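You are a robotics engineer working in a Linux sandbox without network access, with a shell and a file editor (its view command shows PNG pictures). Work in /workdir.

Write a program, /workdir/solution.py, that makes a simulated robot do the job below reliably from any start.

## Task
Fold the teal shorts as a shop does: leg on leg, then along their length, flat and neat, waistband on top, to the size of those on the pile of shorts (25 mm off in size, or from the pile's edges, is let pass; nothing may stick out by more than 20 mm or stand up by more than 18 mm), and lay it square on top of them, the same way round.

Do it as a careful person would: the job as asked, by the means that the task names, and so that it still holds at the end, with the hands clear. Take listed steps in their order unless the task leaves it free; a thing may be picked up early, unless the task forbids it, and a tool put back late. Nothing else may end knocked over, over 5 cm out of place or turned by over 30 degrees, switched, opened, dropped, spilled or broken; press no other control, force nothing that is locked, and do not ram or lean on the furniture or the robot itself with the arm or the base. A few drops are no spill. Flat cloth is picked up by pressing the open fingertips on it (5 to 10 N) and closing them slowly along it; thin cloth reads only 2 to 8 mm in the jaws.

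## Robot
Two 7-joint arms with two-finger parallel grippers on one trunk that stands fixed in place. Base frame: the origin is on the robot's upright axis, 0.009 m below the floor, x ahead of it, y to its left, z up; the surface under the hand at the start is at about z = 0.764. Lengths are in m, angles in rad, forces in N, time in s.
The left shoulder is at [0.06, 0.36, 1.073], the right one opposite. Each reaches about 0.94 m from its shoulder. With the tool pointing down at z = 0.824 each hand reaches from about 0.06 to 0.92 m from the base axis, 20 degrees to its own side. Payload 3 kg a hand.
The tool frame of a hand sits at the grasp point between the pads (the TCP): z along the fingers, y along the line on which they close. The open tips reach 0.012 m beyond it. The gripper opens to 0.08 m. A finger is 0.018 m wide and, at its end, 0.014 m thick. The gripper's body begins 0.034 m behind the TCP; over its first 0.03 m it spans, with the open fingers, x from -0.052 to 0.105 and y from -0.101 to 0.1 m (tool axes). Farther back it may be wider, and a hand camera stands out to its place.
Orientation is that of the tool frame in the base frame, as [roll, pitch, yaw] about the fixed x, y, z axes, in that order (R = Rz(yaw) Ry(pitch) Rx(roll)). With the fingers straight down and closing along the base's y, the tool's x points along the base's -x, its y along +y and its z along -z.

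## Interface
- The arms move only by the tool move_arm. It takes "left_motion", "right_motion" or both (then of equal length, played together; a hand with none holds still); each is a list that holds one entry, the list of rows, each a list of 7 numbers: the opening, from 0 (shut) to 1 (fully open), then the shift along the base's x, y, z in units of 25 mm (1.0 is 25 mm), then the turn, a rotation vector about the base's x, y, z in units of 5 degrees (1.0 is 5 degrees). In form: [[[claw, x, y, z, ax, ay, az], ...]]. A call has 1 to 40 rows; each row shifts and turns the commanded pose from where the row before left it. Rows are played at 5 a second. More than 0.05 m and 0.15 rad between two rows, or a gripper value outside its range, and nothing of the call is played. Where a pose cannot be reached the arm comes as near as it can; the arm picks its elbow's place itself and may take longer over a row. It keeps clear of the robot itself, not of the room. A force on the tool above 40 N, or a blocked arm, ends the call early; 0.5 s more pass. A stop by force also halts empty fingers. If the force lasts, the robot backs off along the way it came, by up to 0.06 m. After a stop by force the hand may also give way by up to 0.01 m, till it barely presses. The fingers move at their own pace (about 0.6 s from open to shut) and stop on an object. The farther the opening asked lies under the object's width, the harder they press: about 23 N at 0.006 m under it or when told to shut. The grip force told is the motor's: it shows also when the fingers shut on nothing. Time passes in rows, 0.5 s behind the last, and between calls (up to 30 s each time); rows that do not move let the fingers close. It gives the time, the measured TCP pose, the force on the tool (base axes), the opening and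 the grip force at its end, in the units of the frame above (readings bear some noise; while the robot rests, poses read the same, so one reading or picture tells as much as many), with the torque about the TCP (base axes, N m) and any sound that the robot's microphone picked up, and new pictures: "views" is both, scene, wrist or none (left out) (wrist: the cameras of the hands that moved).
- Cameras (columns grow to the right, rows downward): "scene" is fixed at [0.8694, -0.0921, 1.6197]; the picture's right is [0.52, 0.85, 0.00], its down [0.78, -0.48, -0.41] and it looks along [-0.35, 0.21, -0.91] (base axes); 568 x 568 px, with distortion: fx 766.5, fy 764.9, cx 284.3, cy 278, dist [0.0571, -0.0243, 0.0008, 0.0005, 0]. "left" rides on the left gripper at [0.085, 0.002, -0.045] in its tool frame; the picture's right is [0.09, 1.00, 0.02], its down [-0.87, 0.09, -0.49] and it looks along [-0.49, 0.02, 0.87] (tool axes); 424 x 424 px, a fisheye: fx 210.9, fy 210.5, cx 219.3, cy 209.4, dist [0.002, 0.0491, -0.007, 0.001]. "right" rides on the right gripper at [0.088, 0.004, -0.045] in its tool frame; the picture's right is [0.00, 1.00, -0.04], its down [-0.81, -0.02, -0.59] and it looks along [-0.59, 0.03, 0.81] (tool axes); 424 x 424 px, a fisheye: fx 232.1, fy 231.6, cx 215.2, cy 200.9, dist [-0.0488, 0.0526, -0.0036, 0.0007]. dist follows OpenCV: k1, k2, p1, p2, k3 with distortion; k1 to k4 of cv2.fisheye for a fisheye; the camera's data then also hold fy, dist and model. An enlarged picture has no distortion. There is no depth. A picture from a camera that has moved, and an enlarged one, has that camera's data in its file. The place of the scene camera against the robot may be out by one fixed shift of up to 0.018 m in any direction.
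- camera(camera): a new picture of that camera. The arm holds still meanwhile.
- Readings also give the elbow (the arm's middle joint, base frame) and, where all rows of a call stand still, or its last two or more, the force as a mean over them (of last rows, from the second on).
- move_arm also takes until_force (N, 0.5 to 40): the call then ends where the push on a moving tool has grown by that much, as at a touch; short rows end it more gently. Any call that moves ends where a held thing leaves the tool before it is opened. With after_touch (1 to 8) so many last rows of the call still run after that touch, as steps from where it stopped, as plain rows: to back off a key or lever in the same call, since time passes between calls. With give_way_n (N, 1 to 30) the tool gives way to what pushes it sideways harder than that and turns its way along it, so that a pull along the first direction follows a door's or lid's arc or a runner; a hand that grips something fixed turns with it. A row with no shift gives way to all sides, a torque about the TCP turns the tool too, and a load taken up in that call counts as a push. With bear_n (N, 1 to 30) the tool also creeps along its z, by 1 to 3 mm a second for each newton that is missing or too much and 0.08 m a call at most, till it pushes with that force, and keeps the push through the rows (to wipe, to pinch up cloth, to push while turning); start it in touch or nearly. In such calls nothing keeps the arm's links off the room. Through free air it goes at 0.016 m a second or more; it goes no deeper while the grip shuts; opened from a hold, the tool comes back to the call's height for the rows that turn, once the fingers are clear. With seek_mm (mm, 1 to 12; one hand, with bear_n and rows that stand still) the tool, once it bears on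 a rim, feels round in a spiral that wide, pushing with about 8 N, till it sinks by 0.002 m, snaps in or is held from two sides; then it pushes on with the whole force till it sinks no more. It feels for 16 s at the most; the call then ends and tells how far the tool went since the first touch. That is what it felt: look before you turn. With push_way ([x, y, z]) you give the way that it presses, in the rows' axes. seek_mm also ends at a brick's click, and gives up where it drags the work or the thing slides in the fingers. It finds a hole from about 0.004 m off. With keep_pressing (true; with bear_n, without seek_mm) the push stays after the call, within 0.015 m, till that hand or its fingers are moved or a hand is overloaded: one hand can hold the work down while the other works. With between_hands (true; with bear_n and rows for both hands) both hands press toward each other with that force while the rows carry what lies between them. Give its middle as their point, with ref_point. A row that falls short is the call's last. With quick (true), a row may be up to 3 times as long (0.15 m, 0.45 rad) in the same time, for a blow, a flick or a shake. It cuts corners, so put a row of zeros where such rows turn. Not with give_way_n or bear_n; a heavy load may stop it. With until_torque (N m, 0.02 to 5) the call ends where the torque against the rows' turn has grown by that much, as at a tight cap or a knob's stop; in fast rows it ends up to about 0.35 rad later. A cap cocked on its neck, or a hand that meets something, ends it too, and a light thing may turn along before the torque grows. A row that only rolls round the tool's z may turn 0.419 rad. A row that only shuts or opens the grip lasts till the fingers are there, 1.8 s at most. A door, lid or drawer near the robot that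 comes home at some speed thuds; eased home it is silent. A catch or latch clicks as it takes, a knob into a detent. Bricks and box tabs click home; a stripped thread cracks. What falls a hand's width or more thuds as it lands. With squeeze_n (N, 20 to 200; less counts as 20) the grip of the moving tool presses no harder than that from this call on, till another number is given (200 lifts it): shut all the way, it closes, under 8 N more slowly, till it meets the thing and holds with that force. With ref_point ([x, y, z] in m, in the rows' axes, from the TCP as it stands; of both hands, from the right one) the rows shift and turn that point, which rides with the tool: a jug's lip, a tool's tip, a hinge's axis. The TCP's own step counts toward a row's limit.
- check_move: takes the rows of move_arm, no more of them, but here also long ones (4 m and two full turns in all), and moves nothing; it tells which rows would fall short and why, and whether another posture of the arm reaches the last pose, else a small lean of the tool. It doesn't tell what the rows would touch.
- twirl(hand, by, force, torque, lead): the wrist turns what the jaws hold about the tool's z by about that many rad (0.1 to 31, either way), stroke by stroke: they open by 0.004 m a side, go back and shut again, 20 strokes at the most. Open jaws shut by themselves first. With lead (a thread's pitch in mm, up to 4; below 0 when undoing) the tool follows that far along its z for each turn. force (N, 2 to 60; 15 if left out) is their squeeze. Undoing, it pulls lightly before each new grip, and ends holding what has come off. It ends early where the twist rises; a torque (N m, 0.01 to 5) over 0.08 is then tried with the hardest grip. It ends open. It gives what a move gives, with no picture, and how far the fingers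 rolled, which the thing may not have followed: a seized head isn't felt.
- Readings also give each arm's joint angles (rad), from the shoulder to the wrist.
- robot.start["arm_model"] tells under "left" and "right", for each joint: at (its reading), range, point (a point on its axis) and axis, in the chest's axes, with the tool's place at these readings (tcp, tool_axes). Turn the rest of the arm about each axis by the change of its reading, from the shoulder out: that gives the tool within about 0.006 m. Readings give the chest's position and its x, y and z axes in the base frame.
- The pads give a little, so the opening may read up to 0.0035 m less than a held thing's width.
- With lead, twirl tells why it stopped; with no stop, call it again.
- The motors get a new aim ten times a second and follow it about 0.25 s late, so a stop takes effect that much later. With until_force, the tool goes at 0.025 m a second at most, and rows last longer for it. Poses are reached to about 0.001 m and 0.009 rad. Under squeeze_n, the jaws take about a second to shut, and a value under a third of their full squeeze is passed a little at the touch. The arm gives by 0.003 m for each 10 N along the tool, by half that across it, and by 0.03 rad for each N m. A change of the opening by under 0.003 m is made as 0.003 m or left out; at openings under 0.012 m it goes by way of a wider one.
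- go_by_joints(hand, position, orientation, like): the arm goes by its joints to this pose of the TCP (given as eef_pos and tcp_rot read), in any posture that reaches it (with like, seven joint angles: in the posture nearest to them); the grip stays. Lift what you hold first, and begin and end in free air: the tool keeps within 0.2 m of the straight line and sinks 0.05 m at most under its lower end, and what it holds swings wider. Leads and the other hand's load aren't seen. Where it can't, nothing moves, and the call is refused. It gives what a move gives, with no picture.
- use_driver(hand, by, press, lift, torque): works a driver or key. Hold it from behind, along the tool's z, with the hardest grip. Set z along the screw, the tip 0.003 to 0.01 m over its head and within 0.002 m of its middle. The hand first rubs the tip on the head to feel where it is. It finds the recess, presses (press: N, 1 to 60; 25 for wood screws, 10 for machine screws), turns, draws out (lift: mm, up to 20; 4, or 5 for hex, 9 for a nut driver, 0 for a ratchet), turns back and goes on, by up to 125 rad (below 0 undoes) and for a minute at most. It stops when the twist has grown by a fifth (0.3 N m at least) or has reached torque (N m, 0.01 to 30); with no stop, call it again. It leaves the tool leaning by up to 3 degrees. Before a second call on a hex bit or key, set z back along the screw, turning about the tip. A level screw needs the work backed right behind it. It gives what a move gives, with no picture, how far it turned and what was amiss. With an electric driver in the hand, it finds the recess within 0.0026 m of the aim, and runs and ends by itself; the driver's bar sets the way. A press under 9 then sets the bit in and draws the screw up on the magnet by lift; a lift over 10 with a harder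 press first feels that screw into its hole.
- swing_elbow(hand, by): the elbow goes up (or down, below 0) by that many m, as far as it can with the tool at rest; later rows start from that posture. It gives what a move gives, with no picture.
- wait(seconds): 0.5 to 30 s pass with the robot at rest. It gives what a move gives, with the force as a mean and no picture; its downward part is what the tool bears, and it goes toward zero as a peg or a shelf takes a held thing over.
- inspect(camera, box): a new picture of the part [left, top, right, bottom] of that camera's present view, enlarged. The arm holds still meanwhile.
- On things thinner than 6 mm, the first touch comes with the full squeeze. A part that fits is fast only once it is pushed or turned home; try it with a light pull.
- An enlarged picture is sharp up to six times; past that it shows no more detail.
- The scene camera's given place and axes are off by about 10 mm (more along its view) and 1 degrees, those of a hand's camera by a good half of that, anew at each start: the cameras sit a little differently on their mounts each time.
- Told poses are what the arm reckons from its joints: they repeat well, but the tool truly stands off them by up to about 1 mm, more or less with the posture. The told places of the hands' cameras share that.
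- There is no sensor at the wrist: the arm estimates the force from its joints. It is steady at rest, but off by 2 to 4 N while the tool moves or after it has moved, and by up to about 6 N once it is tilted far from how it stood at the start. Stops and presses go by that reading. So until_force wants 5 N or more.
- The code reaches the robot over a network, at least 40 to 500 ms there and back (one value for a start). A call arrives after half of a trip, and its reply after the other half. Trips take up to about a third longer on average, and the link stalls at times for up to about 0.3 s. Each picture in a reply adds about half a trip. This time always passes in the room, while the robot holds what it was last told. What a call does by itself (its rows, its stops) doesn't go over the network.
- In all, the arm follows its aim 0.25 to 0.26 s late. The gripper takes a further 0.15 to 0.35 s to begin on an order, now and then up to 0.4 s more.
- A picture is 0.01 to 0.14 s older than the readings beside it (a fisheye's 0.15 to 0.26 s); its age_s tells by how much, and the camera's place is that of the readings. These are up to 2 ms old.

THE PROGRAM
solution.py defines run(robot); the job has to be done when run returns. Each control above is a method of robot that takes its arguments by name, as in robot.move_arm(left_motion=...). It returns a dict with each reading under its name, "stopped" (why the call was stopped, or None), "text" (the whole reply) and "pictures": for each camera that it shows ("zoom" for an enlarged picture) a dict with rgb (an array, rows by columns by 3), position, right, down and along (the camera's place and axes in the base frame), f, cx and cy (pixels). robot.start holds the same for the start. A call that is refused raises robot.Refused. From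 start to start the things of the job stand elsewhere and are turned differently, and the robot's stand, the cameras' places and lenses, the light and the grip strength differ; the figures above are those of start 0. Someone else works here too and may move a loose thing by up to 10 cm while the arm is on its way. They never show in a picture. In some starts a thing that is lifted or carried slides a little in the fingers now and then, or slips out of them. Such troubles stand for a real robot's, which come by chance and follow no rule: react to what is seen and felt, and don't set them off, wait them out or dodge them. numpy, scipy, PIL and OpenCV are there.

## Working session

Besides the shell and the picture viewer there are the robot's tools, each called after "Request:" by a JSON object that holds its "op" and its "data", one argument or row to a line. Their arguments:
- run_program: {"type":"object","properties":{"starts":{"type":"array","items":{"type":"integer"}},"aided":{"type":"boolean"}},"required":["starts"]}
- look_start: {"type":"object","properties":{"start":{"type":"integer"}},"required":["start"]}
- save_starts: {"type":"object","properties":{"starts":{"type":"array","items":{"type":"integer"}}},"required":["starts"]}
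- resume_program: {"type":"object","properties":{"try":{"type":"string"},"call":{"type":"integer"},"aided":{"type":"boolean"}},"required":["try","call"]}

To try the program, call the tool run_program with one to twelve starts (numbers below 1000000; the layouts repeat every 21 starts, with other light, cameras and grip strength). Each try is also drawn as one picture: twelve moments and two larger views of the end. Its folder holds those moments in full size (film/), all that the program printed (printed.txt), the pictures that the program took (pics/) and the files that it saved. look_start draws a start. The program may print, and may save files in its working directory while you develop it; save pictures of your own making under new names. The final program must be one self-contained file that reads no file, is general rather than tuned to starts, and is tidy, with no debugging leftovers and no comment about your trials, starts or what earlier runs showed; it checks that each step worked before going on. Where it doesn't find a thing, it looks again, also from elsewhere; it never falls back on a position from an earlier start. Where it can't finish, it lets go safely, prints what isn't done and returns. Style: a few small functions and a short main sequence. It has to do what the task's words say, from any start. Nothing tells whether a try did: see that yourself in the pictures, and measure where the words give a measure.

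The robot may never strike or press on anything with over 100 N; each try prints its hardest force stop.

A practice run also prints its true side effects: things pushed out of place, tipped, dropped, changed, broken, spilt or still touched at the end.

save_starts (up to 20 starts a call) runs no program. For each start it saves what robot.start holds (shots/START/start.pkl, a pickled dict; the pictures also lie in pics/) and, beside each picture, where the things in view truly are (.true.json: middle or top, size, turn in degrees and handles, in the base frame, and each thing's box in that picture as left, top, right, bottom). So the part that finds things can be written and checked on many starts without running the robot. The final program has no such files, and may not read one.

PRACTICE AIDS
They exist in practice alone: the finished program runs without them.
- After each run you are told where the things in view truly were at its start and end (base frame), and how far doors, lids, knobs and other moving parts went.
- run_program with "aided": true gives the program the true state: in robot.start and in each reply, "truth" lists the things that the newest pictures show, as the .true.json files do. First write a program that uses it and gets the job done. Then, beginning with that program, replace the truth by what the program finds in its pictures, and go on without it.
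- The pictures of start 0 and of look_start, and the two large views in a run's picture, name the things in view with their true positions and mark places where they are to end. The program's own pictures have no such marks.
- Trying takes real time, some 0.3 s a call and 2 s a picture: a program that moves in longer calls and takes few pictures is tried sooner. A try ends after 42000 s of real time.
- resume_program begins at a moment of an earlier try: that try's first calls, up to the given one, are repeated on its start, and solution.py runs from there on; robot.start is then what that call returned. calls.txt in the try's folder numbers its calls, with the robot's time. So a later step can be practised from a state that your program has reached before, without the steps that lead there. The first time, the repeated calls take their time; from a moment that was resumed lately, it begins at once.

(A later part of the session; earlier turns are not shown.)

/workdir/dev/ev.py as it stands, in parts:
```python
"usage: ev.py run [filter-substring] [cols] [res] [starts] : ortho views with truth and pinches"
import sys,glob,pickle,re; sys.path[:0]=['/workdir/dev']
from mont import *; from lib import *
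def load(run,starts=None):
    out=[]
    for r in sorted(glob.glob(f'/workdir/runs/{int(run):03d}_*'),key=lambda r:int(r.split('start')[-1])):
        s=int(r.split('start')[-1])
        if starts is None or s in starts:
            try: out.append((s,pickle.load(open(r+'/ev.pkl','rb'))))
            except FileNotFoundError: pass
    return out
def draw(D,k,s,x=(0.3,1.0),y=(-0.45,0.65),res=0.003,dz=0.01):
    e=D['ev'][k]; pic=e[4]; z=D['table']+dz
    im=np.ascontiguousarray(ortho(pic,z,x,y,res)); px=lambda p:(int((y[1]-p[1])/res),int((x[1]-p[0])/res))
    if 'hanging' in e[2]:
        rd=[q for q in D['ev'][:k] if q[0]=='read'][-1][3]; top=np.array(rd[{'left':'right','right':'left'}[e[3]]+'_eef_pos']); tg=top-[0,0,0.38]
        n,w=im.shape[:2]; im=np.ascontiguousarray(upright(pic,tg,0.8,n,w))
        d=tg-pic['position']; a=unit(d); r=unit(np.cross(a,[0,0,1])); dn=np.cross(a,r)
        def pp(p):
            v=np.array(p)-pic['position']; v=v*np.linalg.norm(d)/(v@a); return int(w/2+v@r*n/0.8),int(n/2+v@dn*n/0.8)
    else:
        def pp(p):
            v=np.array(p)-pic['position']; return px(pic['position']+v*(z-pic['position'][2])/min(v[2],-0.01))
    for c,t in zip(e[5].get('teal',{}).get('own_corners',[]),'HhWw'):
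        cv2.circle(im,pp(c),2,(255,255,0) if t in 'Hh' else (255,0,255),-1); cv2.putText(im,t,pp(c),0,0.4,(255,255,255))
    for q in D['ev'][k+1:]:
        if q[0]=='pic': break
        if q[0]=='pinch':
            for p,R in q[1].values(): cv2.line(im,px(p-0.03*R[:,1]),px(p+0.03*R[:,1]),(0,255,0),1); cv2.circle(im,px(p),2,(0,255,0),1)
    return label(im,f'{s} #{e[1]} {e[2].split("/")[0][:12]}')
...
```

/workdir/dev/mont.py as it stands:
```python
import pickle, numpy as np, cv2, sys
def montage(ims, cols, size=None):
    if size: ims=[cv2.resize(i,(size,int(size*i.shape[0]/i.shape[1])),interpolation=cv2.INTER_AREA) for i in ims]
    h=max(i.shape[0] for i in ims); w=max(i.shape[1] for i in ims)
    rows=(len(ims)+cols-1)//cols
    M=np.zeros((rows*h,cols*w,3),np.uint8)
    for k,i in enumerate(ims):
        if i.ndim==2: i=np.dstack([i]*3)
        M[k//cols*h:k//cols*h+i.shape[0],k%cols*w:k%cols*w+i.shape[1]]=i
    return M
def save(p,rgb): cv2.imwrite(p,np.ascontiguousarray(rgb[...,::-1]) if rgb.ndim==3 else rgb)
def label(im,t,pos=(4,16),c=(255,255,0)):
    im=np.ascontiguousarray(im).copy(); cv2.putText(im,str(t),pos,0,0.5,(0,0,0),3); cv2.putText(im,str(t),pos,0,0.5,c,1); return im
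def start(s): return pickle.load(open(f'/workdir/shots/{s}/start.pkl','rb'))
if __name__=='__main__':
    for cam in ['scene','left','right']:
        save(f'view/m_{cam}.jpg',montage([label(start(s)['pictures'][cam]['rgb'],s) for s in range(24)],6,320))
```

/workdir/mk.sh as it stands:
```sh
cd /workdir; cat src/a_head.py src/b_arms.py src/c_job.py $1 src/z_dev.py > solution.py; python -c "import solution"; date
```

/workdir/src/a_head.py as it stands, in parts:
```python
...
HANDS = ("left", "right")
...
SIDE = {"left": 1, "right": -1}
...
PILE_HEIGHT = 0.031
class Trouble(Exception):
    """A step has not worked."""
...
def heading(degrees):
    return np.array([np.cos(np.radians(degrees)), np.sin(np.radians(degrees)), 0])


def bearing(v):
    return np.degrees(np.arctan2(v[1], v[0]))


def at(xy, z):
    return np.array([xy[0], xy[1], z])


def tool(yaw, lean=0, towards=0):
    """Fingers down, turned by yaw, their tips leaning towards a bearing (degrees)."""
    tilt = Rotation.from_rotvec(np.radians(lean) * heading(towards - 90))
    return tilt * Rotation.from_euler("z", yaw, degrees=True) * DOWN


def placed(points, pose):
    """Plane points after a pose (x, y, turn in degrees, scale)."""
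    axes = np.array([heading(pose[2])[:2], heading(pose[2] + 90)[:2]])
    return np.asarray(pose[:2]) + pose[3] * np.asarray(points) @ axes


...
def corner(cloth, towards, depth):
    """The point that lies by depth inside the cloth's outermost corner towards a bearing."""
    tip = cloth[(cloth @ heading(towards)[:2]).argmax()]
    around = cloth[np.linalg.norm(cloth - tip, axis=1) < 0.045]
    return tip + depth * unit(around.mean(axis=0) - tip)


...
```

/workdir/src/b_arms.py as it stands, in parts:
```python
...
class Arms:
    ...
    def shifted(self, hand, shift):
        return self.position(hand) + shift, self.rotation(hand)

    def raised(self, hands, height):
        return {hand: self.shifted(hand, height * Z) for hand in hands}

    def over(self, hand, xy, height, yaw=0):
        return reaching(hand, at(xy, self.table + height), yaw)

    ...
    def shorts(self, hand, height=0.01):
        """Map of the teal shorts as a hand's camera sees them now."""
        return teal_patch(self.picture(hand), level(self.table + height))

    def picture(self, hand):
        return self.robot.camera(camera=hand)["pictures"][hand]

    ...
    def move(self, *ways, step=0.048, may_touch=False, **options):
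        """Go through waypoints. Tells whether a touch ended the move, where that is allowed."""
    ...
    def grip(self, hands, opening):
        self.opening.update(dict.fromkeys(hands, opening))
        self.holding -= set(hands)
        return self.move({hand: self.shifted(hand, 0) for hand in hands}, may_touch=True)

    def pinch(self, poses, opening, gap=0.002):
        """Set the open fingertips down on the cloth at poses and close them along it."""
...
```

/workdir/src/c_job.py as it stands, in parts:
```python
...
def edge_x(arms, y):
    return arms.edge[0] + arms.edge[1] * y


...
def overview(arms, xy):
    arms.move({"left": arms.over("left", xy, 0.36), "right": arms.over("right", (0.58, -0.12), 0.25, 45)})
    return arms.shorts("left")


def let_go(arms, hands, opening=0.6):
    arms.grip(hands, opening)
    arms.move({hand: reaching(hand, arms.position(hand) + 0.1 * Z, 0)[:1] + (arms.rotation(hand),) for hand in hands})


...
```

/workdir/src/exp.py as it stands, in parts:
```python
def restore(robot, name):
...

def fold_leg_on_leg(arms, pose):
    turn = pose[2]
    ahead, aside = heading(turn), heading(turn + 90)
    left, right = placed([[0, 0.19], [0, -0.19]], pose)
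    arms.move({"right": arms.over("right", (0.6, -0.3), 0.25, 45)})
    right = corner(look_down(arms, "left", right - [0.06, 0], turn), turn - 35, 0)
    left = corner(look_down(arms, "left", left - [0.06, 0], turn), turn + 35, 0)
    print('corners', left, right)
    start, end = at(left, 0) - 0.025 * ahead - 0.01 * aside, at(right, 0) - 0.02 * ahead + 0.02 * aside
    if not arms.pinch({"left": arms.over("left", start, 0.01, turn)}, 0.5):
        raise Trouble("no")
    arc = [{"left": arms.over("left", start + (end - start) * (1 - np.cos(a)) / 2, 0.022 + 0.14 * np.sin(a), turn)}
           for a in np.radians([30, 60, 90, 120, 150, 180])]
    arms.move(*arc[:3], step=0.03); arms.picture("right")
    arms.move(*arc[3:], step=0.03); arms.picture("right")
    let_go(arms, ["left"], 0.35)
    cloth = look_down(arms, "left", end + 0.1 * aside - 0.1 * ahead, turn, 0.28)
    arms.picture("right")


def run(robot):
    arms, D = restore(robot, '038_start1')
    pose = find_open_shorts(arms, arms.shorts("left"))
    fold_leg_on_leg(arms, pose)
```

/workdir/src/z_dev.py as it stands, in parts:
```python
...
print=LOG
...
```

View /workdir/view/a.jpg

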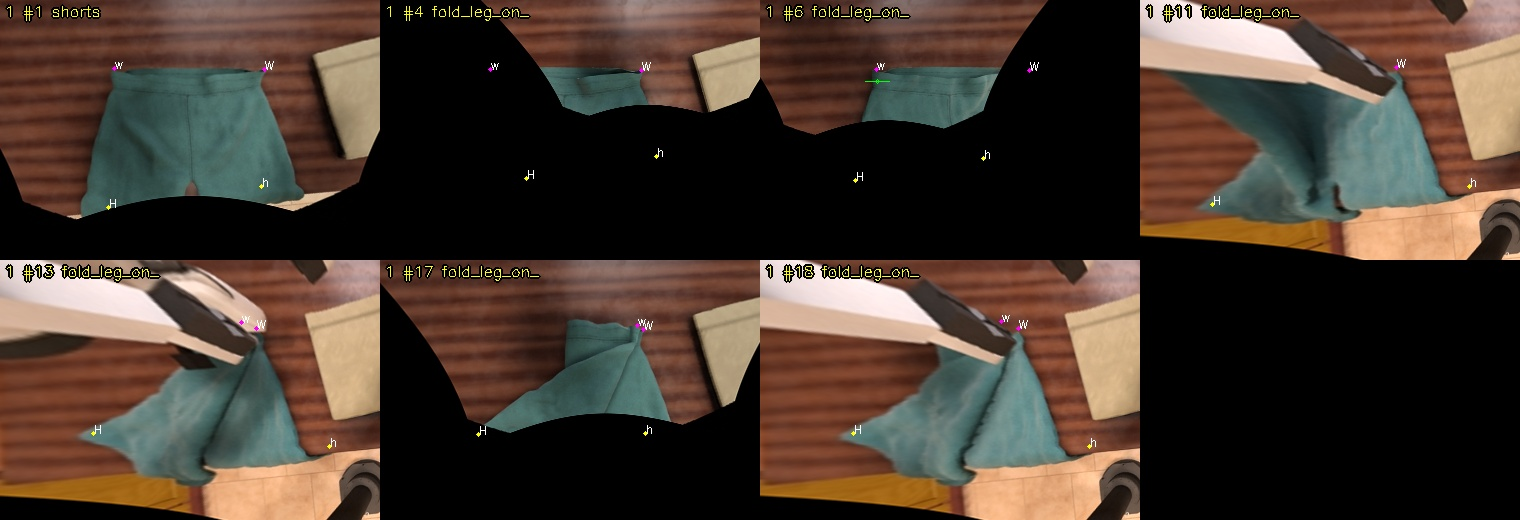

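```bash
cd /workdir && python - <<'E'
s=open('src/exp.py').read()
s=s.replace("at(left, 0) - 0.025 * ahead - 0.01 * aside, at(right, 0) - 0.02 * ahead + 0.02 * aside","at(left, 0) - 0.07 * ahead + 0.005 * aside, at(right, 0) - 0.07 * ahead - 0.005 * aside")
s=s.replace('''    arms.move(*arc[:3], step=0.03); arms.picture("right")
    arms.move(*arc[3:], step=0.03); arms.picture("right")
''','''    arms.move(*arc, step=0.03)
''')
s=s.replace('''end + 0.1 * aside - 0.1 * ahead, turn, 0.28)
    arms.picture("right")
''','''end + 0.1 * aside - 0.05 * ahead, turn, 0.28)
    return corner(cloth, turn + 30, 0), corner(cloth, turn - 35, 0)


def take_folded_waist(arms, fold, corners):
    turn = bearing(fold - corners) - 90
    ahead, aside = heading(turn), heading(turn + 90)
    spots = {"left": at(fold, 0) - 0.015 * aside - 0.018 * ahead, "right": at(corners, 0) + 0.022 * aside - 0.018 * ahead}
    poses = {hand: (spots[hand], tool(turn - 90 * SIDE[hand], 17, turn - 90 * SIDE[hand])) for hand in HANDS}
    print('waist', fold, corners)
    arms.move({"left": (at(spots["left"] + 0.05 * aside, arms.table + 0.15), poses["left"][1])})
    if not arms.pinch(poses, 0.7):
        raise Trouble("no")


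def smooth(arms):
    span = arms.span() + 0.005
    y = 0.15; edge = edge_x(arms, y)
    def pair(x, h):
        return {hand: (at((x, y + SIDE[hand] * span / 2), arms.table + h), tool(-90 * SIDE[hand], 20, -90 * SIDE[hand])) for hand in HANDS}
    arms.move(arms.raised(HANDS, 0.15), pair(0.55, 0.5)); arms.picture("scene")
    arms.move(pair(edge - 0.07, 0.52), pair(edge - 0.07, 0.09), pair(edge + 0.16, 0.07), pair(edge + 0.33, 0.05), step=0.04, views="both")
    let_go(arms, HANDS, 0.5)
    overview(arms, (0.65, 0.15))
''')
s=s.replace("    fold_leg_on_leg(arms, pose)\n","    take_folded_waist(arms, *fold_leg_on_leg(arms, pose))\n    smooth(arms)\n")
open('src/exp.py','w').write(s)
E
sh mk.sh src/exp.py
```

```text
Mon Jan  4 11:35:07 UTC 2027
```

Request:
{"op": "resume_program", "data": {
  "try": "038_start1",
  "call": 47,
  "aided": true
}}

```text
start 1: the program ran to its end; ended at 162 s after 25 calls; force stops 0; side effects: none; picture: runs/040_start1/film.png
truly, at the start (base frame, m): teal shorts middle [0.695, 0.125, 0.778], its own corners (two of the hem, then the upper outer ends) [[0.644, 0.16, 0.747], [0.673, 0.052, 0.747], [0.651, 0.033, 0.772], [0.601, 0.159, 0.751]], the middle of its top edge [0.694, 0.039, 0.791], 19% lying open; folded beige shorts middle [0.712, -0.297, 0.769]; folded blue shorts middle [0.708, -0.304, 0.754]
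truly, at the end (base frame, m): teal shorts middle [0.577, 0.102, 0.738], its own corners (two of the hem, then the upper outer ends) [[0.429, -0.053, 0.639], [0.458, -0.018, 0.623], [0.79, 0.063, 0.762], [0.8, 0.056, 0.766]], the middle of its top edge [0.79, 0.232, 0.759], 40% lying open; folded beige shorts middle [0.712, -0.297, 0.769]; folded blue shorts middle [0.708, -0.304, 0.754]
```

```bash
cd /workdir; python dev/ev.py 40 'sl=slice(3,None)' res=0.0025 cols=4 'x=(0.3,0.95)' 'y=(-0.3,0.65)' && cut -c1-250 runs/040_start1/log.txt | tail -n +9
```

```text
#10 40|125 fold_leg_on_leg l(0.704 -0.007 0.769) F7 w2.6 r(0.600 -0.299 0.997) F1 w39.8  
#11 54|127 fold_leg_on_leg/let_go/grip l(0.704 -0.007 0.771) F1 w27.6 r(0.600 -0.299 0.997) F1 w39.8  
#12 60|128 fold_leg_on_leg/let_go l(0.703 -0.006 0.867) F2 w27.6 r(0.601 -0.299 0.997) F1 w39.8  
#13 61|130 fold_leg_on_leg/look_down l(0.736 0.093 1.027) F2 w27.6 r(0.601 -0.300 0.997) F1 w39.8  
waist [0.792, 0.171] [0.777, -0.015]
#15 64|133 take_folded_waist l(0.777 0.207 0.896) F2 w27.6 r(0.600 -0.300 0.997) F1 w39.8  
#16 68|136 take_folded_waist/pinch l(0.773 0.158 0.787) F3 w55.7 r(0.761 0.008 0.787) F2 w55.7  
#17 76|137 take_folded_waist/pinch l(0.773 0.157 0.766) F7 w55.7 r(0.761 0.008 0.765) F4 w55.7  
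#18 112|143 take_folded_waist/pinch/grip l(0.773 0.157 0.766) F7 w5.5 r(0.762 0.009 0.767) F7 w6.5  
#19 138|146 smooth l(0.549 0.227 1.243) F3 w4.8 r(0.549 0.073 1.241) F4 w5.3  
#21 199|153 smooth l(0.768 0.227 0.797) F3 w4.8 r(0.767 0.073 0.797) F3 w5.3  
#22 215|156 smooth/let_go/grip l(0.768 0.227 0.797) F2 w39.6 r(0.769 0.073 0.797) F2 w40.3  
#23 229|158 smooth/let_go l(0.767 0.227 0.896) F1 w39.6 r(0.768 0.072 0.896) F3 w40.3  
#24 234|161 smooth/overview l(0.650 0.151 1.106) F0 w39.6 r(0.580 -0.119 0.997) F2 w40.3  
```

View /workdir/view/a.jpg

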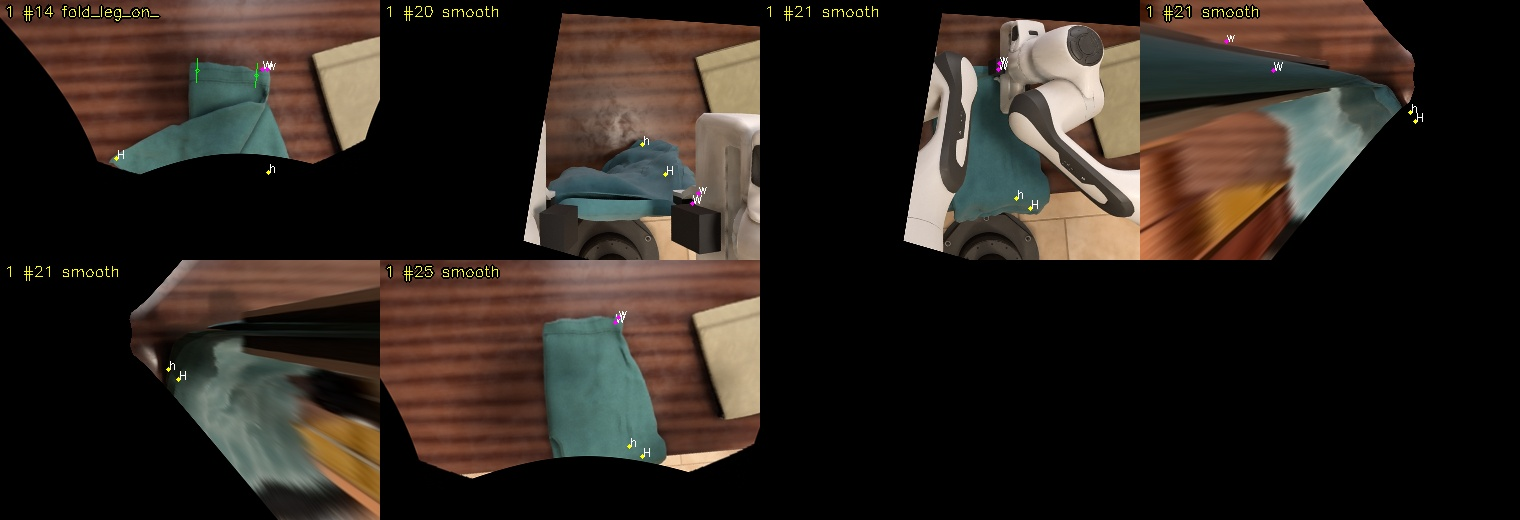

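```bash
cd /workdir && tail -9 runs/040_start1/calls.txt | cut -c1-120; cp src/exp.py src/exp_fold.py; python - <<'E'
s=open('src/exp.py').read()
s=s[:s.index('def run(robot)')]+'''
def on_pile(arms, along, across=0.0):
    return placed([[along, across]], (*arms.pile[:3], 1))[0]


def lay_on_pile(arms):
    span, turn = arms.span() + 0.005, arms.pile[2]

    def pair(along, height, left=(22, turn - 90), right=(22, turn + 90)):
        z = arms.table + PILE_HEIGHT + height
        return {"left": (at(on_pile(arms, along, -0.015), z), tool(turn - 90, *left)),
                "right": (at(on_pile(arms, along, -0.015 - span), z), tool(turn + 90, *right))}
    arms.move(arms.raised(HANDS, 0.15), arms.raised(HANDS, 0.45), pair(0, 0.5), pair(0.19, 0.49, (62, -36), (50, 20)), views="scene")
    arms.move(pair(0.21, 0.44, (62, -36), (50, 20)), pair(0.12, 0.33, (45, -36), (25, 40)), pair(0, 0.22),
              pair(-0.195, 0.06), step=0.03, views="scene")
    arms.move(pair(-0.12, 0.16), pair(-0.03, 0.2), step=0.03, views="wrist")
    arms.move(pair(0.05, 0.19), pair(0.14, 0.16, (32, -50), (25, 80)),
              pair(0.2, 0.09, (45, -45), (25, 70)), pair(0.22, 0.055, (48, -45), (25, 70)), step=0.03)
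    arms.grip(HANDS, 0.4)
    arms.move(pair(0.22, 0.14, (50, -45), (28, 70)))
    middle = on_pile(arms, 0.13, -0.14)
    arms.move({"left": arms.over("left", middle + [-0.05, 0.45], 0.25, -80), "right": arms.over("right", middle + [0, 0.03], 0.3, 90)})
    arms.shorts("right")


def run(robot):
    arms, D = restore(robot, '038_start1')
    lay_on_pile(arms)
'''
s=s.replace("arms.raised(HANDS, 0.15), arms.raised(HANDS, 0.45), pair(0, 0.5)","arms.raised(HANDS, 0.15), {h: arms.shifted(h, [-0.15, 0, 0.45]) for h in HANDS}, pair(0, 0.5)")
open('src/exp.py','w').write(s)
s=open('dev/ev.py').read()
s=s.replace("    for q in D['ev'][k+1:]:","""    if D.get('pile') is not None and dz>0.02:
        import solution as S_
        cv2.polylines(im,[np.array([px(p) for p in S_.placed(S_.FOLDED,D['pile'])])],True,(255,0,0),1)
    for q in D['ev'][k+1:]:""").replace("sys.path[:0]=['/workdir/dev']","sys.path[:0]=['/workdir/dev','/workdir']")
open('dev/ev.py','w').write(s)
E
sh mk.sh src/exp.py
```

```text
64 137.3 s move_arm
65 142.9 s move_arm
66 146.2 s move_arm
67 146.3 s camera
68 153.4 s move_arm
69 155.6 s move_arm
70 157.7 s move_arm
71 161.3 s move_arm
72 161.4 s camera
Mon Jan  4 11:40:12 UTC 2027
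```

Request:
{"op": "resume_program", "data": {
  "try": "040_start1",
  "call": 65,
  "aided": true
}}

```text
start 1: the program ran to its end; ended at 166 s after 8 calls; force stops 0; side effects: none; picture: runs/041_start1/film.png
truly, at the start (base frame, m): teal shorts middle [0.695, 0.125, 0.778], its own corners (two of the hem, then the upper outer ends) [[0.644, 0.16, 0.747], [0.673, 0.052, 0.747], [0.651, 0.033, 0.772], [0.601, 0.159, 0.751]], the middle of its top edge [0.694, 0.039, 0.791], 19% lying open; folded beige shorts middle [0.712, -0.297, 0.769]; folded blue shorts middle [0.708, -0.304, 0.754]
truly, at the end (base frame, m): teal shorts middle [0.689, -0.295, 0.794], its own corners (two of the hem, then the upper outer ends) [[0.695, -0.419, 0.787], [0.803, -0.383, 0.791], [0.825, -0.303, 0.79], [0.84, -0.308, 0.792]], the middle of its top edge [0.785, -0.139, 0.788], 28% lying open; folded beige shorts middle [0.712, -0.297, 0.769]; folded blue shorts middle [0.708, -0.304, 0.753]
```

```bash
cd /workdir; python dev/ev.py 41 res=0.0016 cols=3 dz=0.035 'x=(0.35,0.95)' 'y=(-0.65,0.1)' && cut -c1-250 runs/041_start1/log.txt
```

```text
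#1 53|149 lay_on_pile l(0.731 -0.157 1.265) F5 w4.8 r(0.772 -0.305 1.264) F3 w5.0  
#2 114|154 lay_on_pile l(0.362 -0.257 0.837) F5 w4.6 r(0.401 -0.405 0.837) F4 w5.0  
#3 149|156 lay_on_pile l(0.520 -0.215 0.978) F2 w4.6 r(0.562 -0.363 0.977) F3 w5.0  
#4 193|160 lay_on_pile l(0.762 -0.147 0.832) F3 w4.6 r(0.801 -0.296 0.833) F2 w5.0  
#5 206|161 lay_on_pile/grip l(0.762 -0.147 0.832) F3 w32.4 r(0.802 -0.296 0.833) F3 w32.2  
#6 215|162 lay_on_pile l(0.761 -0.148 0.916) F4 w32.4 r(0.801 -0.296 0.917) F2 w32.2  
#7 221|165 lay_on_pile l(0.657 0.157 0.997) F1 w32.4 r(0.709 -0.263 1.047) F1 w32.2  
```

View /workdir/view/a.jpg

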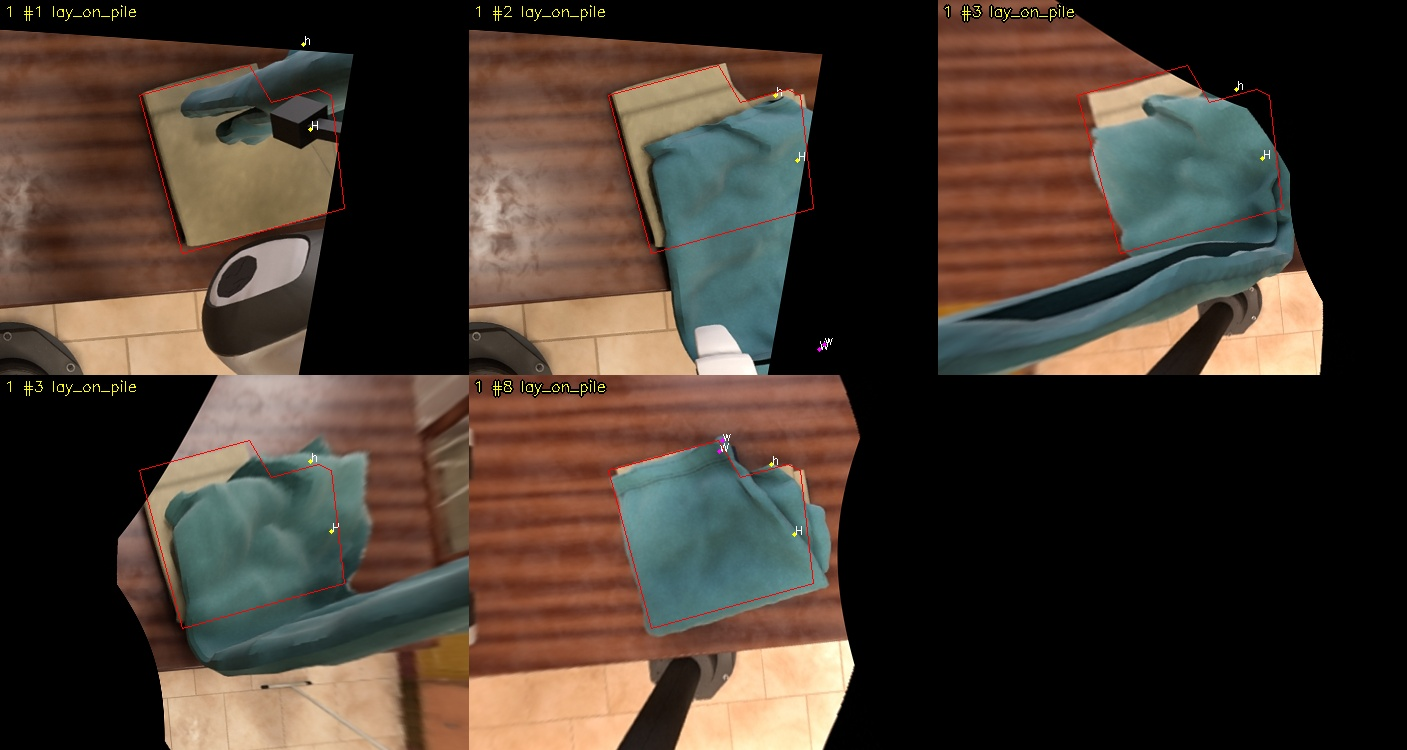

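```bash
cd /workdir && python - <<'E'
s=open('src/exp.py').read()
a=s.index('    arms.move(arms.raised(HANDS, 0.15), {h:'); b=s.index('    arms.move(pair(-0.12, 0.16)')
s=s[:a]+'''    arms.move({h: arms.shifted(h, [-0.03, 0, 0.25]) for h in HANDS}, {h: arms.shifted(h, [-0.13, 0, 0.48]) for h in HANDS}, pair(-0.02, 0.5, (55, -45), (45, 30)), views="scene")
    arms.move(pair(0.19, 0.5, (62, -36), (50, 20)), views="scene")
    arms.move(pair(0.05, 0.39, (50, -40), (35, 35)), pair(-0.08, 0.2), step=0.1, quick=True, views="scene")
    arms.move(pair(-0.195, 0.06), step=0.03, views="scene")
'''+s[b:]
open('src/exp.py','w').write(s)
E
sh mk.sh src/exp.py
```

```text
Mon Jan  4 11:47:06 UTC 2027
```

Request:
{"op": "resume_program", "data": {
  "try": "040_start1",
  "call": 68,
  "aided": true
}}

```text
start 1: the program ran to its end; ended at 177 s after 10 calls; force stops 0; side effects: none; picture: runs/042_start1/film.png
truly, at the start (base frame, m): teal shorts middle [0.695, 0.125, 0.778], its own corners (two of the hem, then the upper outer ends) [[0.644, 0.16, 0.747], [0.673, 0.052, 0.747], [0.651, 0.033, 0.772], [0.601, 0.159, 0.751]], the middle of its top edge [0.694, 0.039, 0.791], 19% lying open; folded beige shorts middle [0.712, -0.297, 0.769]; folded blue shorts middle [0.708, -0.304, 0.754]
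truly, at the end (base frame, m): teal shorts middle [0.685, -0.298, 0.792], its own corners (two of the hem, then the upper outer ends) [[0.692, -0.382, 0.777], [0.806, -0.402, 0.79], [0.834, -0.309, 0.79], [0.851, -0.317, 0.794]], the middle of its top edge [0.798, -0.144, 0.789], 29% lying open; folded beige shorts middle [0.712, -0.297, 0.769]; folded blue shorts middle [0.708, -0.304, 0.753]
```

```bash
cd /workdir; python dev/ev.py 42 res=0.002 cols=4 dz=0.035 'x=(0.35,0.95)' 'y=(-0.65,0.1)' && cut -c1-250 runs/042_start1/log.txt
```

```text
#1 49|159 lay_on_pile l(0.530 -0.211 1.278) F5 w4.8 r(0.572 -0.364 1.278) F5 w5.3  
#2 63|160 lay_on_pile l(0.731 -0.159 1.277) F7 w4.8 r(0.775 -0.310 1.277) F4 w5.3  
#3 90|163 lay_on_pile l(0.470 -0.228 0.978) F7 w4.8 r(0.513 -0.380 0.977) F7 w5.0  
#4 118|165 lay_on_pile l(0.362 -0.258 0.838) F8 w4.8 r(0.403 -0.412 0.836) F6 w5.0  
#5 158|168 lay_on_pile l(0.518 -0.215 0.976) F4 w4.6 r(0.562 -0.367 0.977) F6 w5.0  
#6 211|171 lay_on_pile l(0.762 -0.148 0.834) F3 w4.6 r(0.803 -0.302 0.833) F4 w5.0  
#7 243|173 lay_on_pile/grip l(0.763 -0.148 0.832) F2 w31.7 r(0.802 -0.302 0.833) F2 w32.2  
#8 260|175 lay_on_pile l(0.761 -0.148 0.917) F4 w31.7 r(0.803 -0.302 0.916) F2 w32.2  
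#9 263|177 lay_on_pile l(0.658 0.157 0.996) F2 w31.7 r(0.708 -0.263 1.046) F1 w32.2  
```

View /workdir/view/a.jpg

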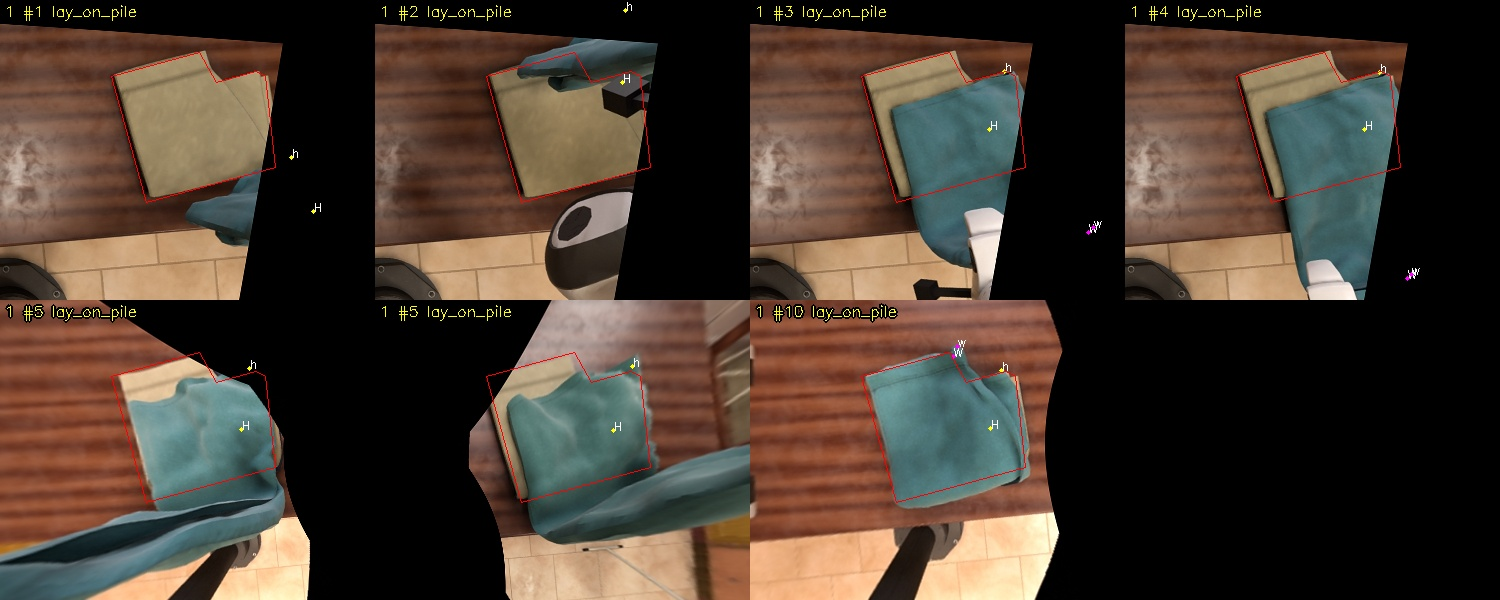

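```bash
cd /workdir && cat > dev/pc.py <<'E'
"corners in the pile frame"
import sys; sys.path[:0]=['/workdir/dev','/workdir']
from ev import *
import solution as S
for s,D in load(sys.argv[1]):
    P=D['pile']; A=np.array([S.heading(P[2]),S.heading(P[2]+90),[0,0,1]]); O=np.array([P[0],P[1],D['table']+0.031])
    f=lambda p:'(%4.0f %4.0f %3.0f)'%tuple(1e3*A@(np.array(p)-O))
    last=None
    for e in D['ev']:
        if e[0]=='read': rd=e[3]
        if e[0]=='pic' and re.search(sys.argv[2] if len(sys.argv)>2 else '',e[2]) and 'teal' in e[5] and e[1]!=last:
            last=e[1]
            print(s,e[1],'L',f(rd['left_eef_pos']),'R',f(rd['right_eef_pos']),*[t+f(c) for t,c in zip('HhWw',e[5]['teal']['own_corners'])])
E
python dev/pc.py 41; python dev/pc.py 42
```

```text
1 1 L ( 189  -15 487) R ( 189 -169 487) H( 139 -227  35) h( 268 -253  33) W( 189 -181 489) w( 189 -184 504)
1 2 L (-194  -14  60) R (-195 -168  60) H(  82 -260  10) h( 191 -249  15) W(-194 -181  56) w(-183 -183  68)
1 3 L ( -30  -16 201) R ( -29 -169 200) H(  83 -260  10) h( 191 -249  15) W( -27 -182 196) w( -16 -184 208)
1 8 L ( 200  307 219) R ( 139 -112 270) H(  85 -259  10) h( 198 -252  14) W( 241 -181  13) w( 254 -190  15)
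1 1 L ( -19  -14 501) R ( -20 -173 500) H( -87 -276  56) h(  17 -276  39) W( -19 -186 501) w( -16 -187 515)
1 2 L ( 188  -17 500) R ( 190 -174 500) H( 178 -228  44) h( 308 -267  49) W( 190 -187 502) w( 191 -188 517)
1 3 L ( -81  -15 200) R ( -80 -173 200) H(  92 -222   1) h( 196 -272  13) W( -78 -186 197) w( -68 -187 207)
1 4 L (-194  -15  61) R (-195 -174  59) H(  91 -222   1) h( 193 -271  13) W(-193 -187  56) w(-182 -188  66)
1 5 L ( -32  -15 198) R ( -30 -174 200) H(  92 -222   1) h( 193 -271  13) W( -28 -186 197) w( -17 -187 208)
1 10 L ( 201  307 219) R ( 138 -111 269) H(  92 -222  -0) h( 196 -272  13) W( 248 -189  13) w( 262 -201  17)
```

```bash
cd /workdir && python - <<'E'
s=open('src/exp.py').read()
a=s.index('    arms.move(pair(0.19, 0.5'); b=s.index('    arms.move(pair(-0.12, 0.16)')
s=s[:a]+'''    arms.move(pair(0.19, 0.49, (62, -36), (50, 20)), pair(0.22, 0.45, (62, -36), (50, 20)), step=0.03, views="scene")
    arms.move(pair(0.17, 0.42, (55, -36), (45, 20)), pair(0.1, 0.4, (48, -38), (35, 35)), step=0.03, views="scene")
    arms.move(pair(0.0, 0.34, (35, -50), (25, 70)), step=0.03, views="scene")
    arms.move(pair(-0.1, 0.245), pair(-0.185, 0.135), pair(-0.21, 0.07), step=0.03, views="scene")
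'''+s[b:]
s=s.replace('''views="wrist")
''','''views="wrist"); return
''')
open('src/exp.py','w').write(s)
E
sh mk.sh src/exp.py
```

```text
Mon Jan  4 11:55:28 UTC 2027
```

Request:
{"op": "resume_program", "data": {
  "try": "040_start1",
  "call": 68,
  "aided": true
}}

```text
start 1: the program ran to its end; ended at 171 s after 6 calls; force stops 0; side effects: teal shorts is still touched; picture: runs/043_start1/film.png
truly, at the start (base frame, m): teal shorts middle [0.695, 0.125, 0.778], its own corners (two of the hem, then the upper outer ends) [[0.644, 0.16, 0.747], [0.673, 0.052, 0.747], [0.651, 0.033, 0.772], [0.601, 0.159, 0.751]], the middle of its top edge [0.694, 0.039, 0.791], 19% lying open; folded beige shorts middle [0.712, -0.297, 0.769]; folded blue shorts middle [0.708, -0.304, 0.754]
truly, at the end (base frame, m): teal shorts middle [0.596, -0.319, 0.83], its own corners (two of the hem, then the upper outer ends) [[0.738, -0.356, 0.779], [0.814, -0.385, 0.791], [0.568, -0.378, 0.973], [0.579, -0.376, 0.984]], the middle of its top edge [0.519, -0.207, 0.97], 30% lying open; folded beige shorts middle [0.712, -0.297, 0.769]; folded blue shorts middle [0.708, -0.304, 0.754]
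```

```bash
cd /workdir; python dev/ev.py 43 res=0.002 cols=4 dz=0.035 'x=(0.35,0.95)' 'y=(-0.65,0.1)' && python dev/pc.py 43; grep -v '^#' runs/043_start1/log.txt
```

```text
1 1 L ( -19  -14 501) R ( -20 -173 500) H( -87 -276  56) h(  17 -276  39) W( -19 -186 501) w( -16 -187 515)
1 2 L ( 218  -17 449) R ( 220 -175 449) H( 166 -220   2) h( 303 -264 -10) W( 220 -188 452) w( 221 -188 466)
1 3 L ( 101  -15 399) R ( 101 -174 399) H( 160 -219   7) h( 252 -266 -19) W( 102 -187 400) w( 107 -188 414)
1 4 L (  -1  -15 341) R (  -1 -174 340) H( 152 -212   6) h( 249 -267  -2) W(   1 -187 338) w(  10 -188 351)
1 5 L (-209  -16  72) R (-211 -174  70) H( 143 -210   2) h( 208 -257  14) W(-210 -186  67) w(-198 -187  78)
1 6 L ( -31  -14 199) R ( -29 -173 200) H( 143 -209   2) h( 208 -257  14) W( -28 -185 196) w( -17 -186 207)
```

View /workdir/view/a.jpg

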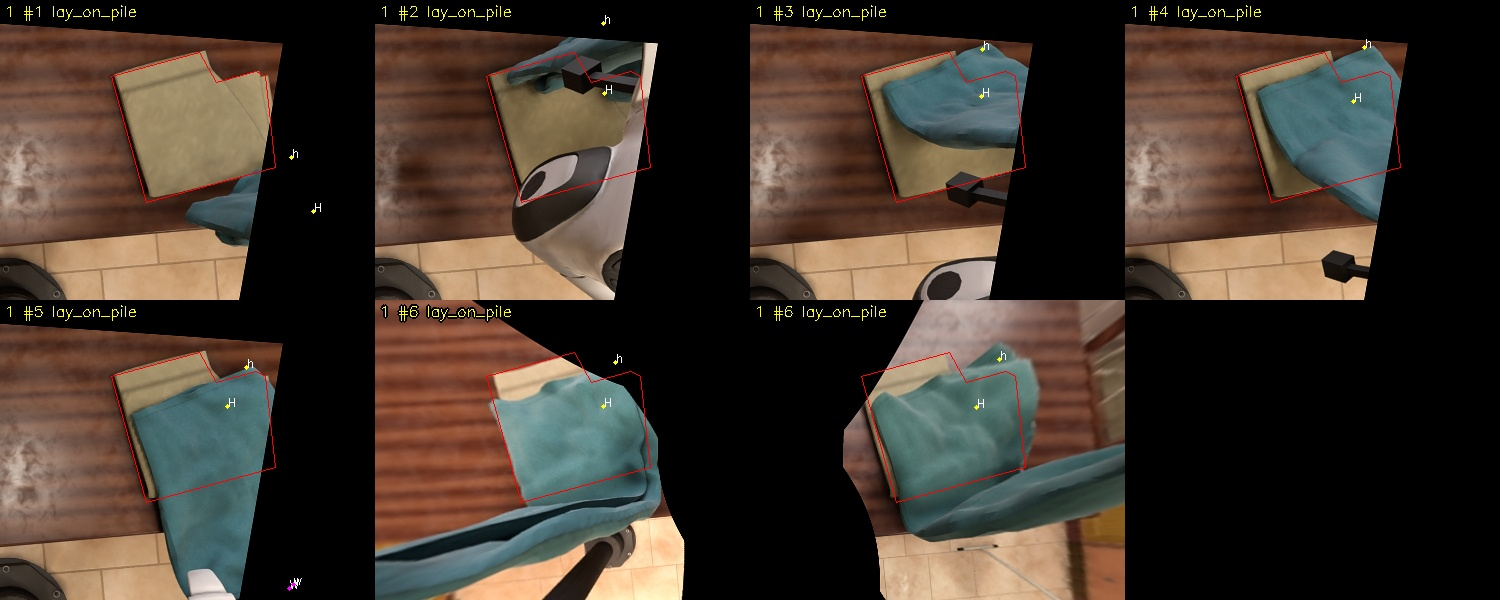

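```bash
cd /workdir && python - <<'E'
s=open('src/exp.py').read()
s=s.replace('''right=(22, turn + 90)):
        z = arms.table + PILE_HEIGHT + height
        return {"left": (at(on_pile(arms, along, -0.015), z), tool(turn - 90, *left)),
                "right": (at(on_pile(arms, along, -0.015 - span), z), tool(turn + 90, *right))}''','''right=(22, turn + 90), tilt=0, across=0):
        z = arms.table + PILE_HEIGHT + height
        c, s_ = heading(tilt)[:2]
        return {"left": (at(on_pile(arms, along, across - 0.015), z - span * s_ / 2), tool(turn - 90, *left)),
                "right": (at(on_pile(arms, along, across - 0.015 - span * c), z + span * s_ / 2), tool(turn + 90, *right))}''')
a=s.index('    arms.move(pair(0.19, 0.49')
s=s[:a]+'''    for tilt in (0, 10, 18):
        arms.move(pair(0.1, 0.53, (55, -40), (40, 25), tilt), step=0.02); arms.robot.wait(seconds=1.5); arms.picture("scene")
    arms.move(pair(0.19, 0.53, (62, -36), (55, 20), 15), step=0.02); arms.robot.wait(seconds=1.5); arms.picture("scene")
    arms.move(pair(0.22, 0.45, (62, -36), (50, 20), 12), step=0.03, views="scene")
    arms.move(pair(0.17, 0.41, (55, -36), (45, 20), 9), pair(0.1, 0.39, (48, -38), (35, 35), 5), step=0.03, views="scene")
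    arms.move(pair(0.0, 0.34, (35, -50), (25, 70)), pair(-0.1, 0.245), pair(-0.185, 0.135), pair(-0.21, 0.07), step=0.03, views="scene")
    return
'''+s[a:]
open('src/exp.py','w').write(s)
E
sh mk.sh src/exp.py
```

```text
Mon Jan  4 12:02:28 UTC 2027
```

Request:
{"op": "resume_program", "data": {
  "try": "040_start1",
  "call": 68,
  "aided": true
}}

```text
start 1: the program ran to its end; ended at 182 s after 16 calls; force stops 0; side effects: teal shorts is still touched; picture: runs/044_start1/film.png
truly, at the start (base frame, m): teal shorts middle [0.695, 0.125, 0.778], its own corners (two of the hem, then the upper outer ends) [[0.644, 0.16, 0.747], [0.673, 0.052, 0.747], [0.651, 0.033, 0.772], [0.601, 0.159, 0.751]], the middle of its top edge [0.694, 0.039, 0.791], 19% lying open; folded beige shorts middle [0.712, -0.297, 0.769]; folded blue shorts middle [0.708, -0.304, 0.754]
truly, at the end (base frame, m): teal shorts middle [0.547, -0.34, 0.786], its own corners (two of the hem, then the upper outer ends) [[0.72, -0.308, 0.786], [0.81, -0.399, 0.79], [0.393, -0.428, 0.844], [0.404, -0.426, 0.854]], the middle of its top edge [0.346, -0.255, 0.842], 43% lying open; folded blue shorts middle [0.708, -0.304, 0.754]; folded beige shorts middle [0.711, -0.297, 0.769]
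```

```bash
cd /workdir; python dev/ev.py 44 res=0.002 cols=4 dz=0.035 'x=(0.45,0.95)' 'y=(-0.55,0.0)' && python dev/pc.py 44; grep -v '^#' runs/044_start1/log.txt
```

```text
1 1 L ( -19  -14 501) R ( -20 -173 500) H( -87 -276  56) h(  17 -276  39) W( -19 -186 501) w( -16 -187 515)
1 4 L (  98  -16 529) R ( 101 -174 528) H(  32 -221  76) h( 152 -268  64) W( 101 -187 530) w( 104 -189 544)
1 7 L ( 100  -15 517) R ( 100 -172 542) H(  44 -196  88) h( 105 -287  84) W( 101 -184 544) w( 104 -186 558)
1 10 L ( 100  -15 506) R ( 100 -166 554) H(  58 -175  97) h( 104 -262  91) W( 101 -178 556) w( 103 -180 570)
1 13 L ( 189  -15 509) R ( 190 -168 551) H( 161 -179  96) h( 208 -270  93) W( 190 -181 553) w( 190 -181 567)
1 14 L ( 220  -15 433) R ( 220 -170 467) H( 184 -172  13) h( 219 -271   8) W( 219 -184 469) w( 220 -184 484)
1 15 L ( 100  -15 383) R ( 100 -174 397) H( 163 -176  12) h( 213 -274  -0) W( 101 -186 397) w( 105 -188 411)
1 16 L (-209  -15  71) R (-210 -175  70) H( 138 -158   9) h( 202 -270  13) W(-209 -187  67) w(-198 -188  78)
```

View /workdir/view/a.jpg

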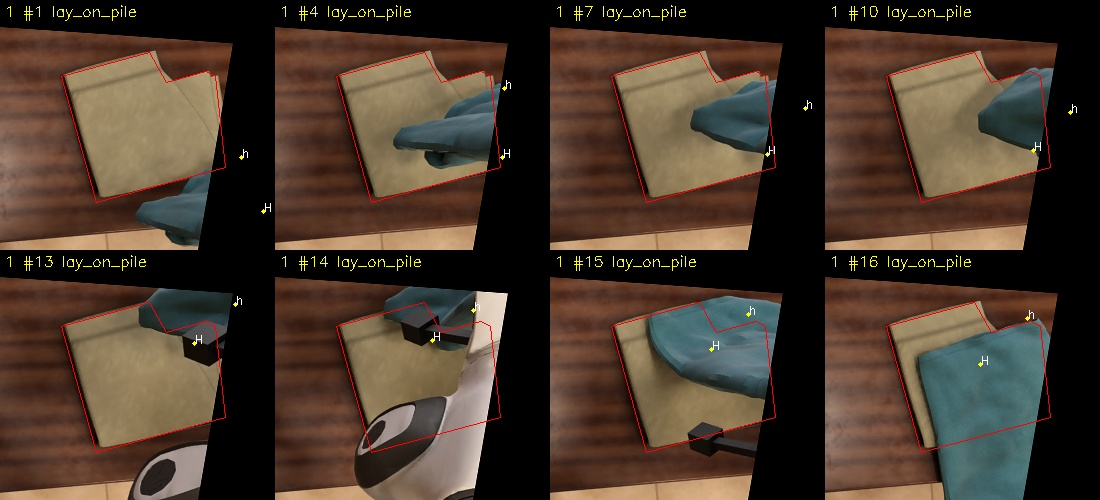

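```bash
cd /workdir && sed -i 's/c, s_ = heading(tilt)\[:2\]/c, s_ = heading(-tilt)[:2]/; s/for tilt in (0, 10, 18)/for tilt in (6, 12)/; s/(55, 20), 15)/(55, 20), 12)/' src/exp.py && sh mk.sh src/exp.py
```

```text
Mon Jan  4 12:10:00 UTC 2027
```

Request:
{"op": "resume_program", "data": {
  "try": "040_start1",
  "call": 68,
  "aided": true
}}

```text
start 1: the program ran to its end; ended at 179 s after 13 calls; force stops 0; side effects: teal shorts is still touched; picture: runs/045_start1/film.png
truly, at the start (base frame, m): teal shorts middle [0.695, 0.125, 0.778], its own corners (two of the hem, then the upper outer ends) [[0.644, 0.16, 0.747], [0.673, 0.052, 0.747], [0.651, 0.033, 0.772], [0.601, 0.159, 0.751]], the middle of its top edge [0.694, 0.039, 0.791], 19% lying open; folded beige shorts middle [0.712, -0.297, 0.769]; folded blue shorts middle [0.708, -0.304, 0.754]
truly, at the end (base frame, m): teal shorts middle [0.541, -0.322, 0.783], its own corners (two of the hem, then the upper outer ends) [[0.771, -0.379, 0.778], [0.81, -0.338, 0.792], [0.393, -0.428, 0.844], [0.404, -0.426, 0.855]], the middle of its top edge [0.346, -0.256, 0.843], 44% lying open; folded blue shorts middle [0.708, -0.304, 0.754]; folded beige shorts middle [0.711, -0.297, 0.769]
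```

```bash
cd /workdir; python dev/ev.py 45 res=0.002 cols=4 dz=0.035 'x=(0.45,0.95)' 'y=(-0.55,0.0)' && python dev/pc.py 45; grep -v '^#' runs/045_start1/log.txt
```

```text
1 1 L ( -19  -14 501) R ( -20 -173 500) H( -87 -276  56) h(  17 -276  39) W( -19 -186 501) w( -16 -187 515)
1 4 L (  99  -16 536) R ( 101 -173 521) H(  48 -240  68) h( 152 -229  51) W( 101 -186 523) w( 104 -188 537)
1 7 L ( 100  -15 546) R ( 100 -170 514) H(  58 -221  59) h( 150 -186  40) W( 100 -183 516) w( 104 -185 530)
1 10 L ( 190  -15 546) R ( 190 -170 513) H( 161 -223  60) h( 253 -192  45) W( 190 -183 515) w( 189 -184 530)
1 11 L ( 219  -15 468) R ( 220 -170 435) H( 172 -227   3) h( 248 -186   1) W( 220 -183 437) w( 220 -184 452)
1 12 L ( 101  -15 397) R ( 100 -174 382) H( 179 -230   9) h( 247 -188   1) W( 101 -186 382) w( 106 -189 396)
1 13 L (-210  -16  72) R (-211 -175  70) H( 169 -240   1) h( 217 -211  15) W(-209 -187  67) w(-198 -188  78)
```

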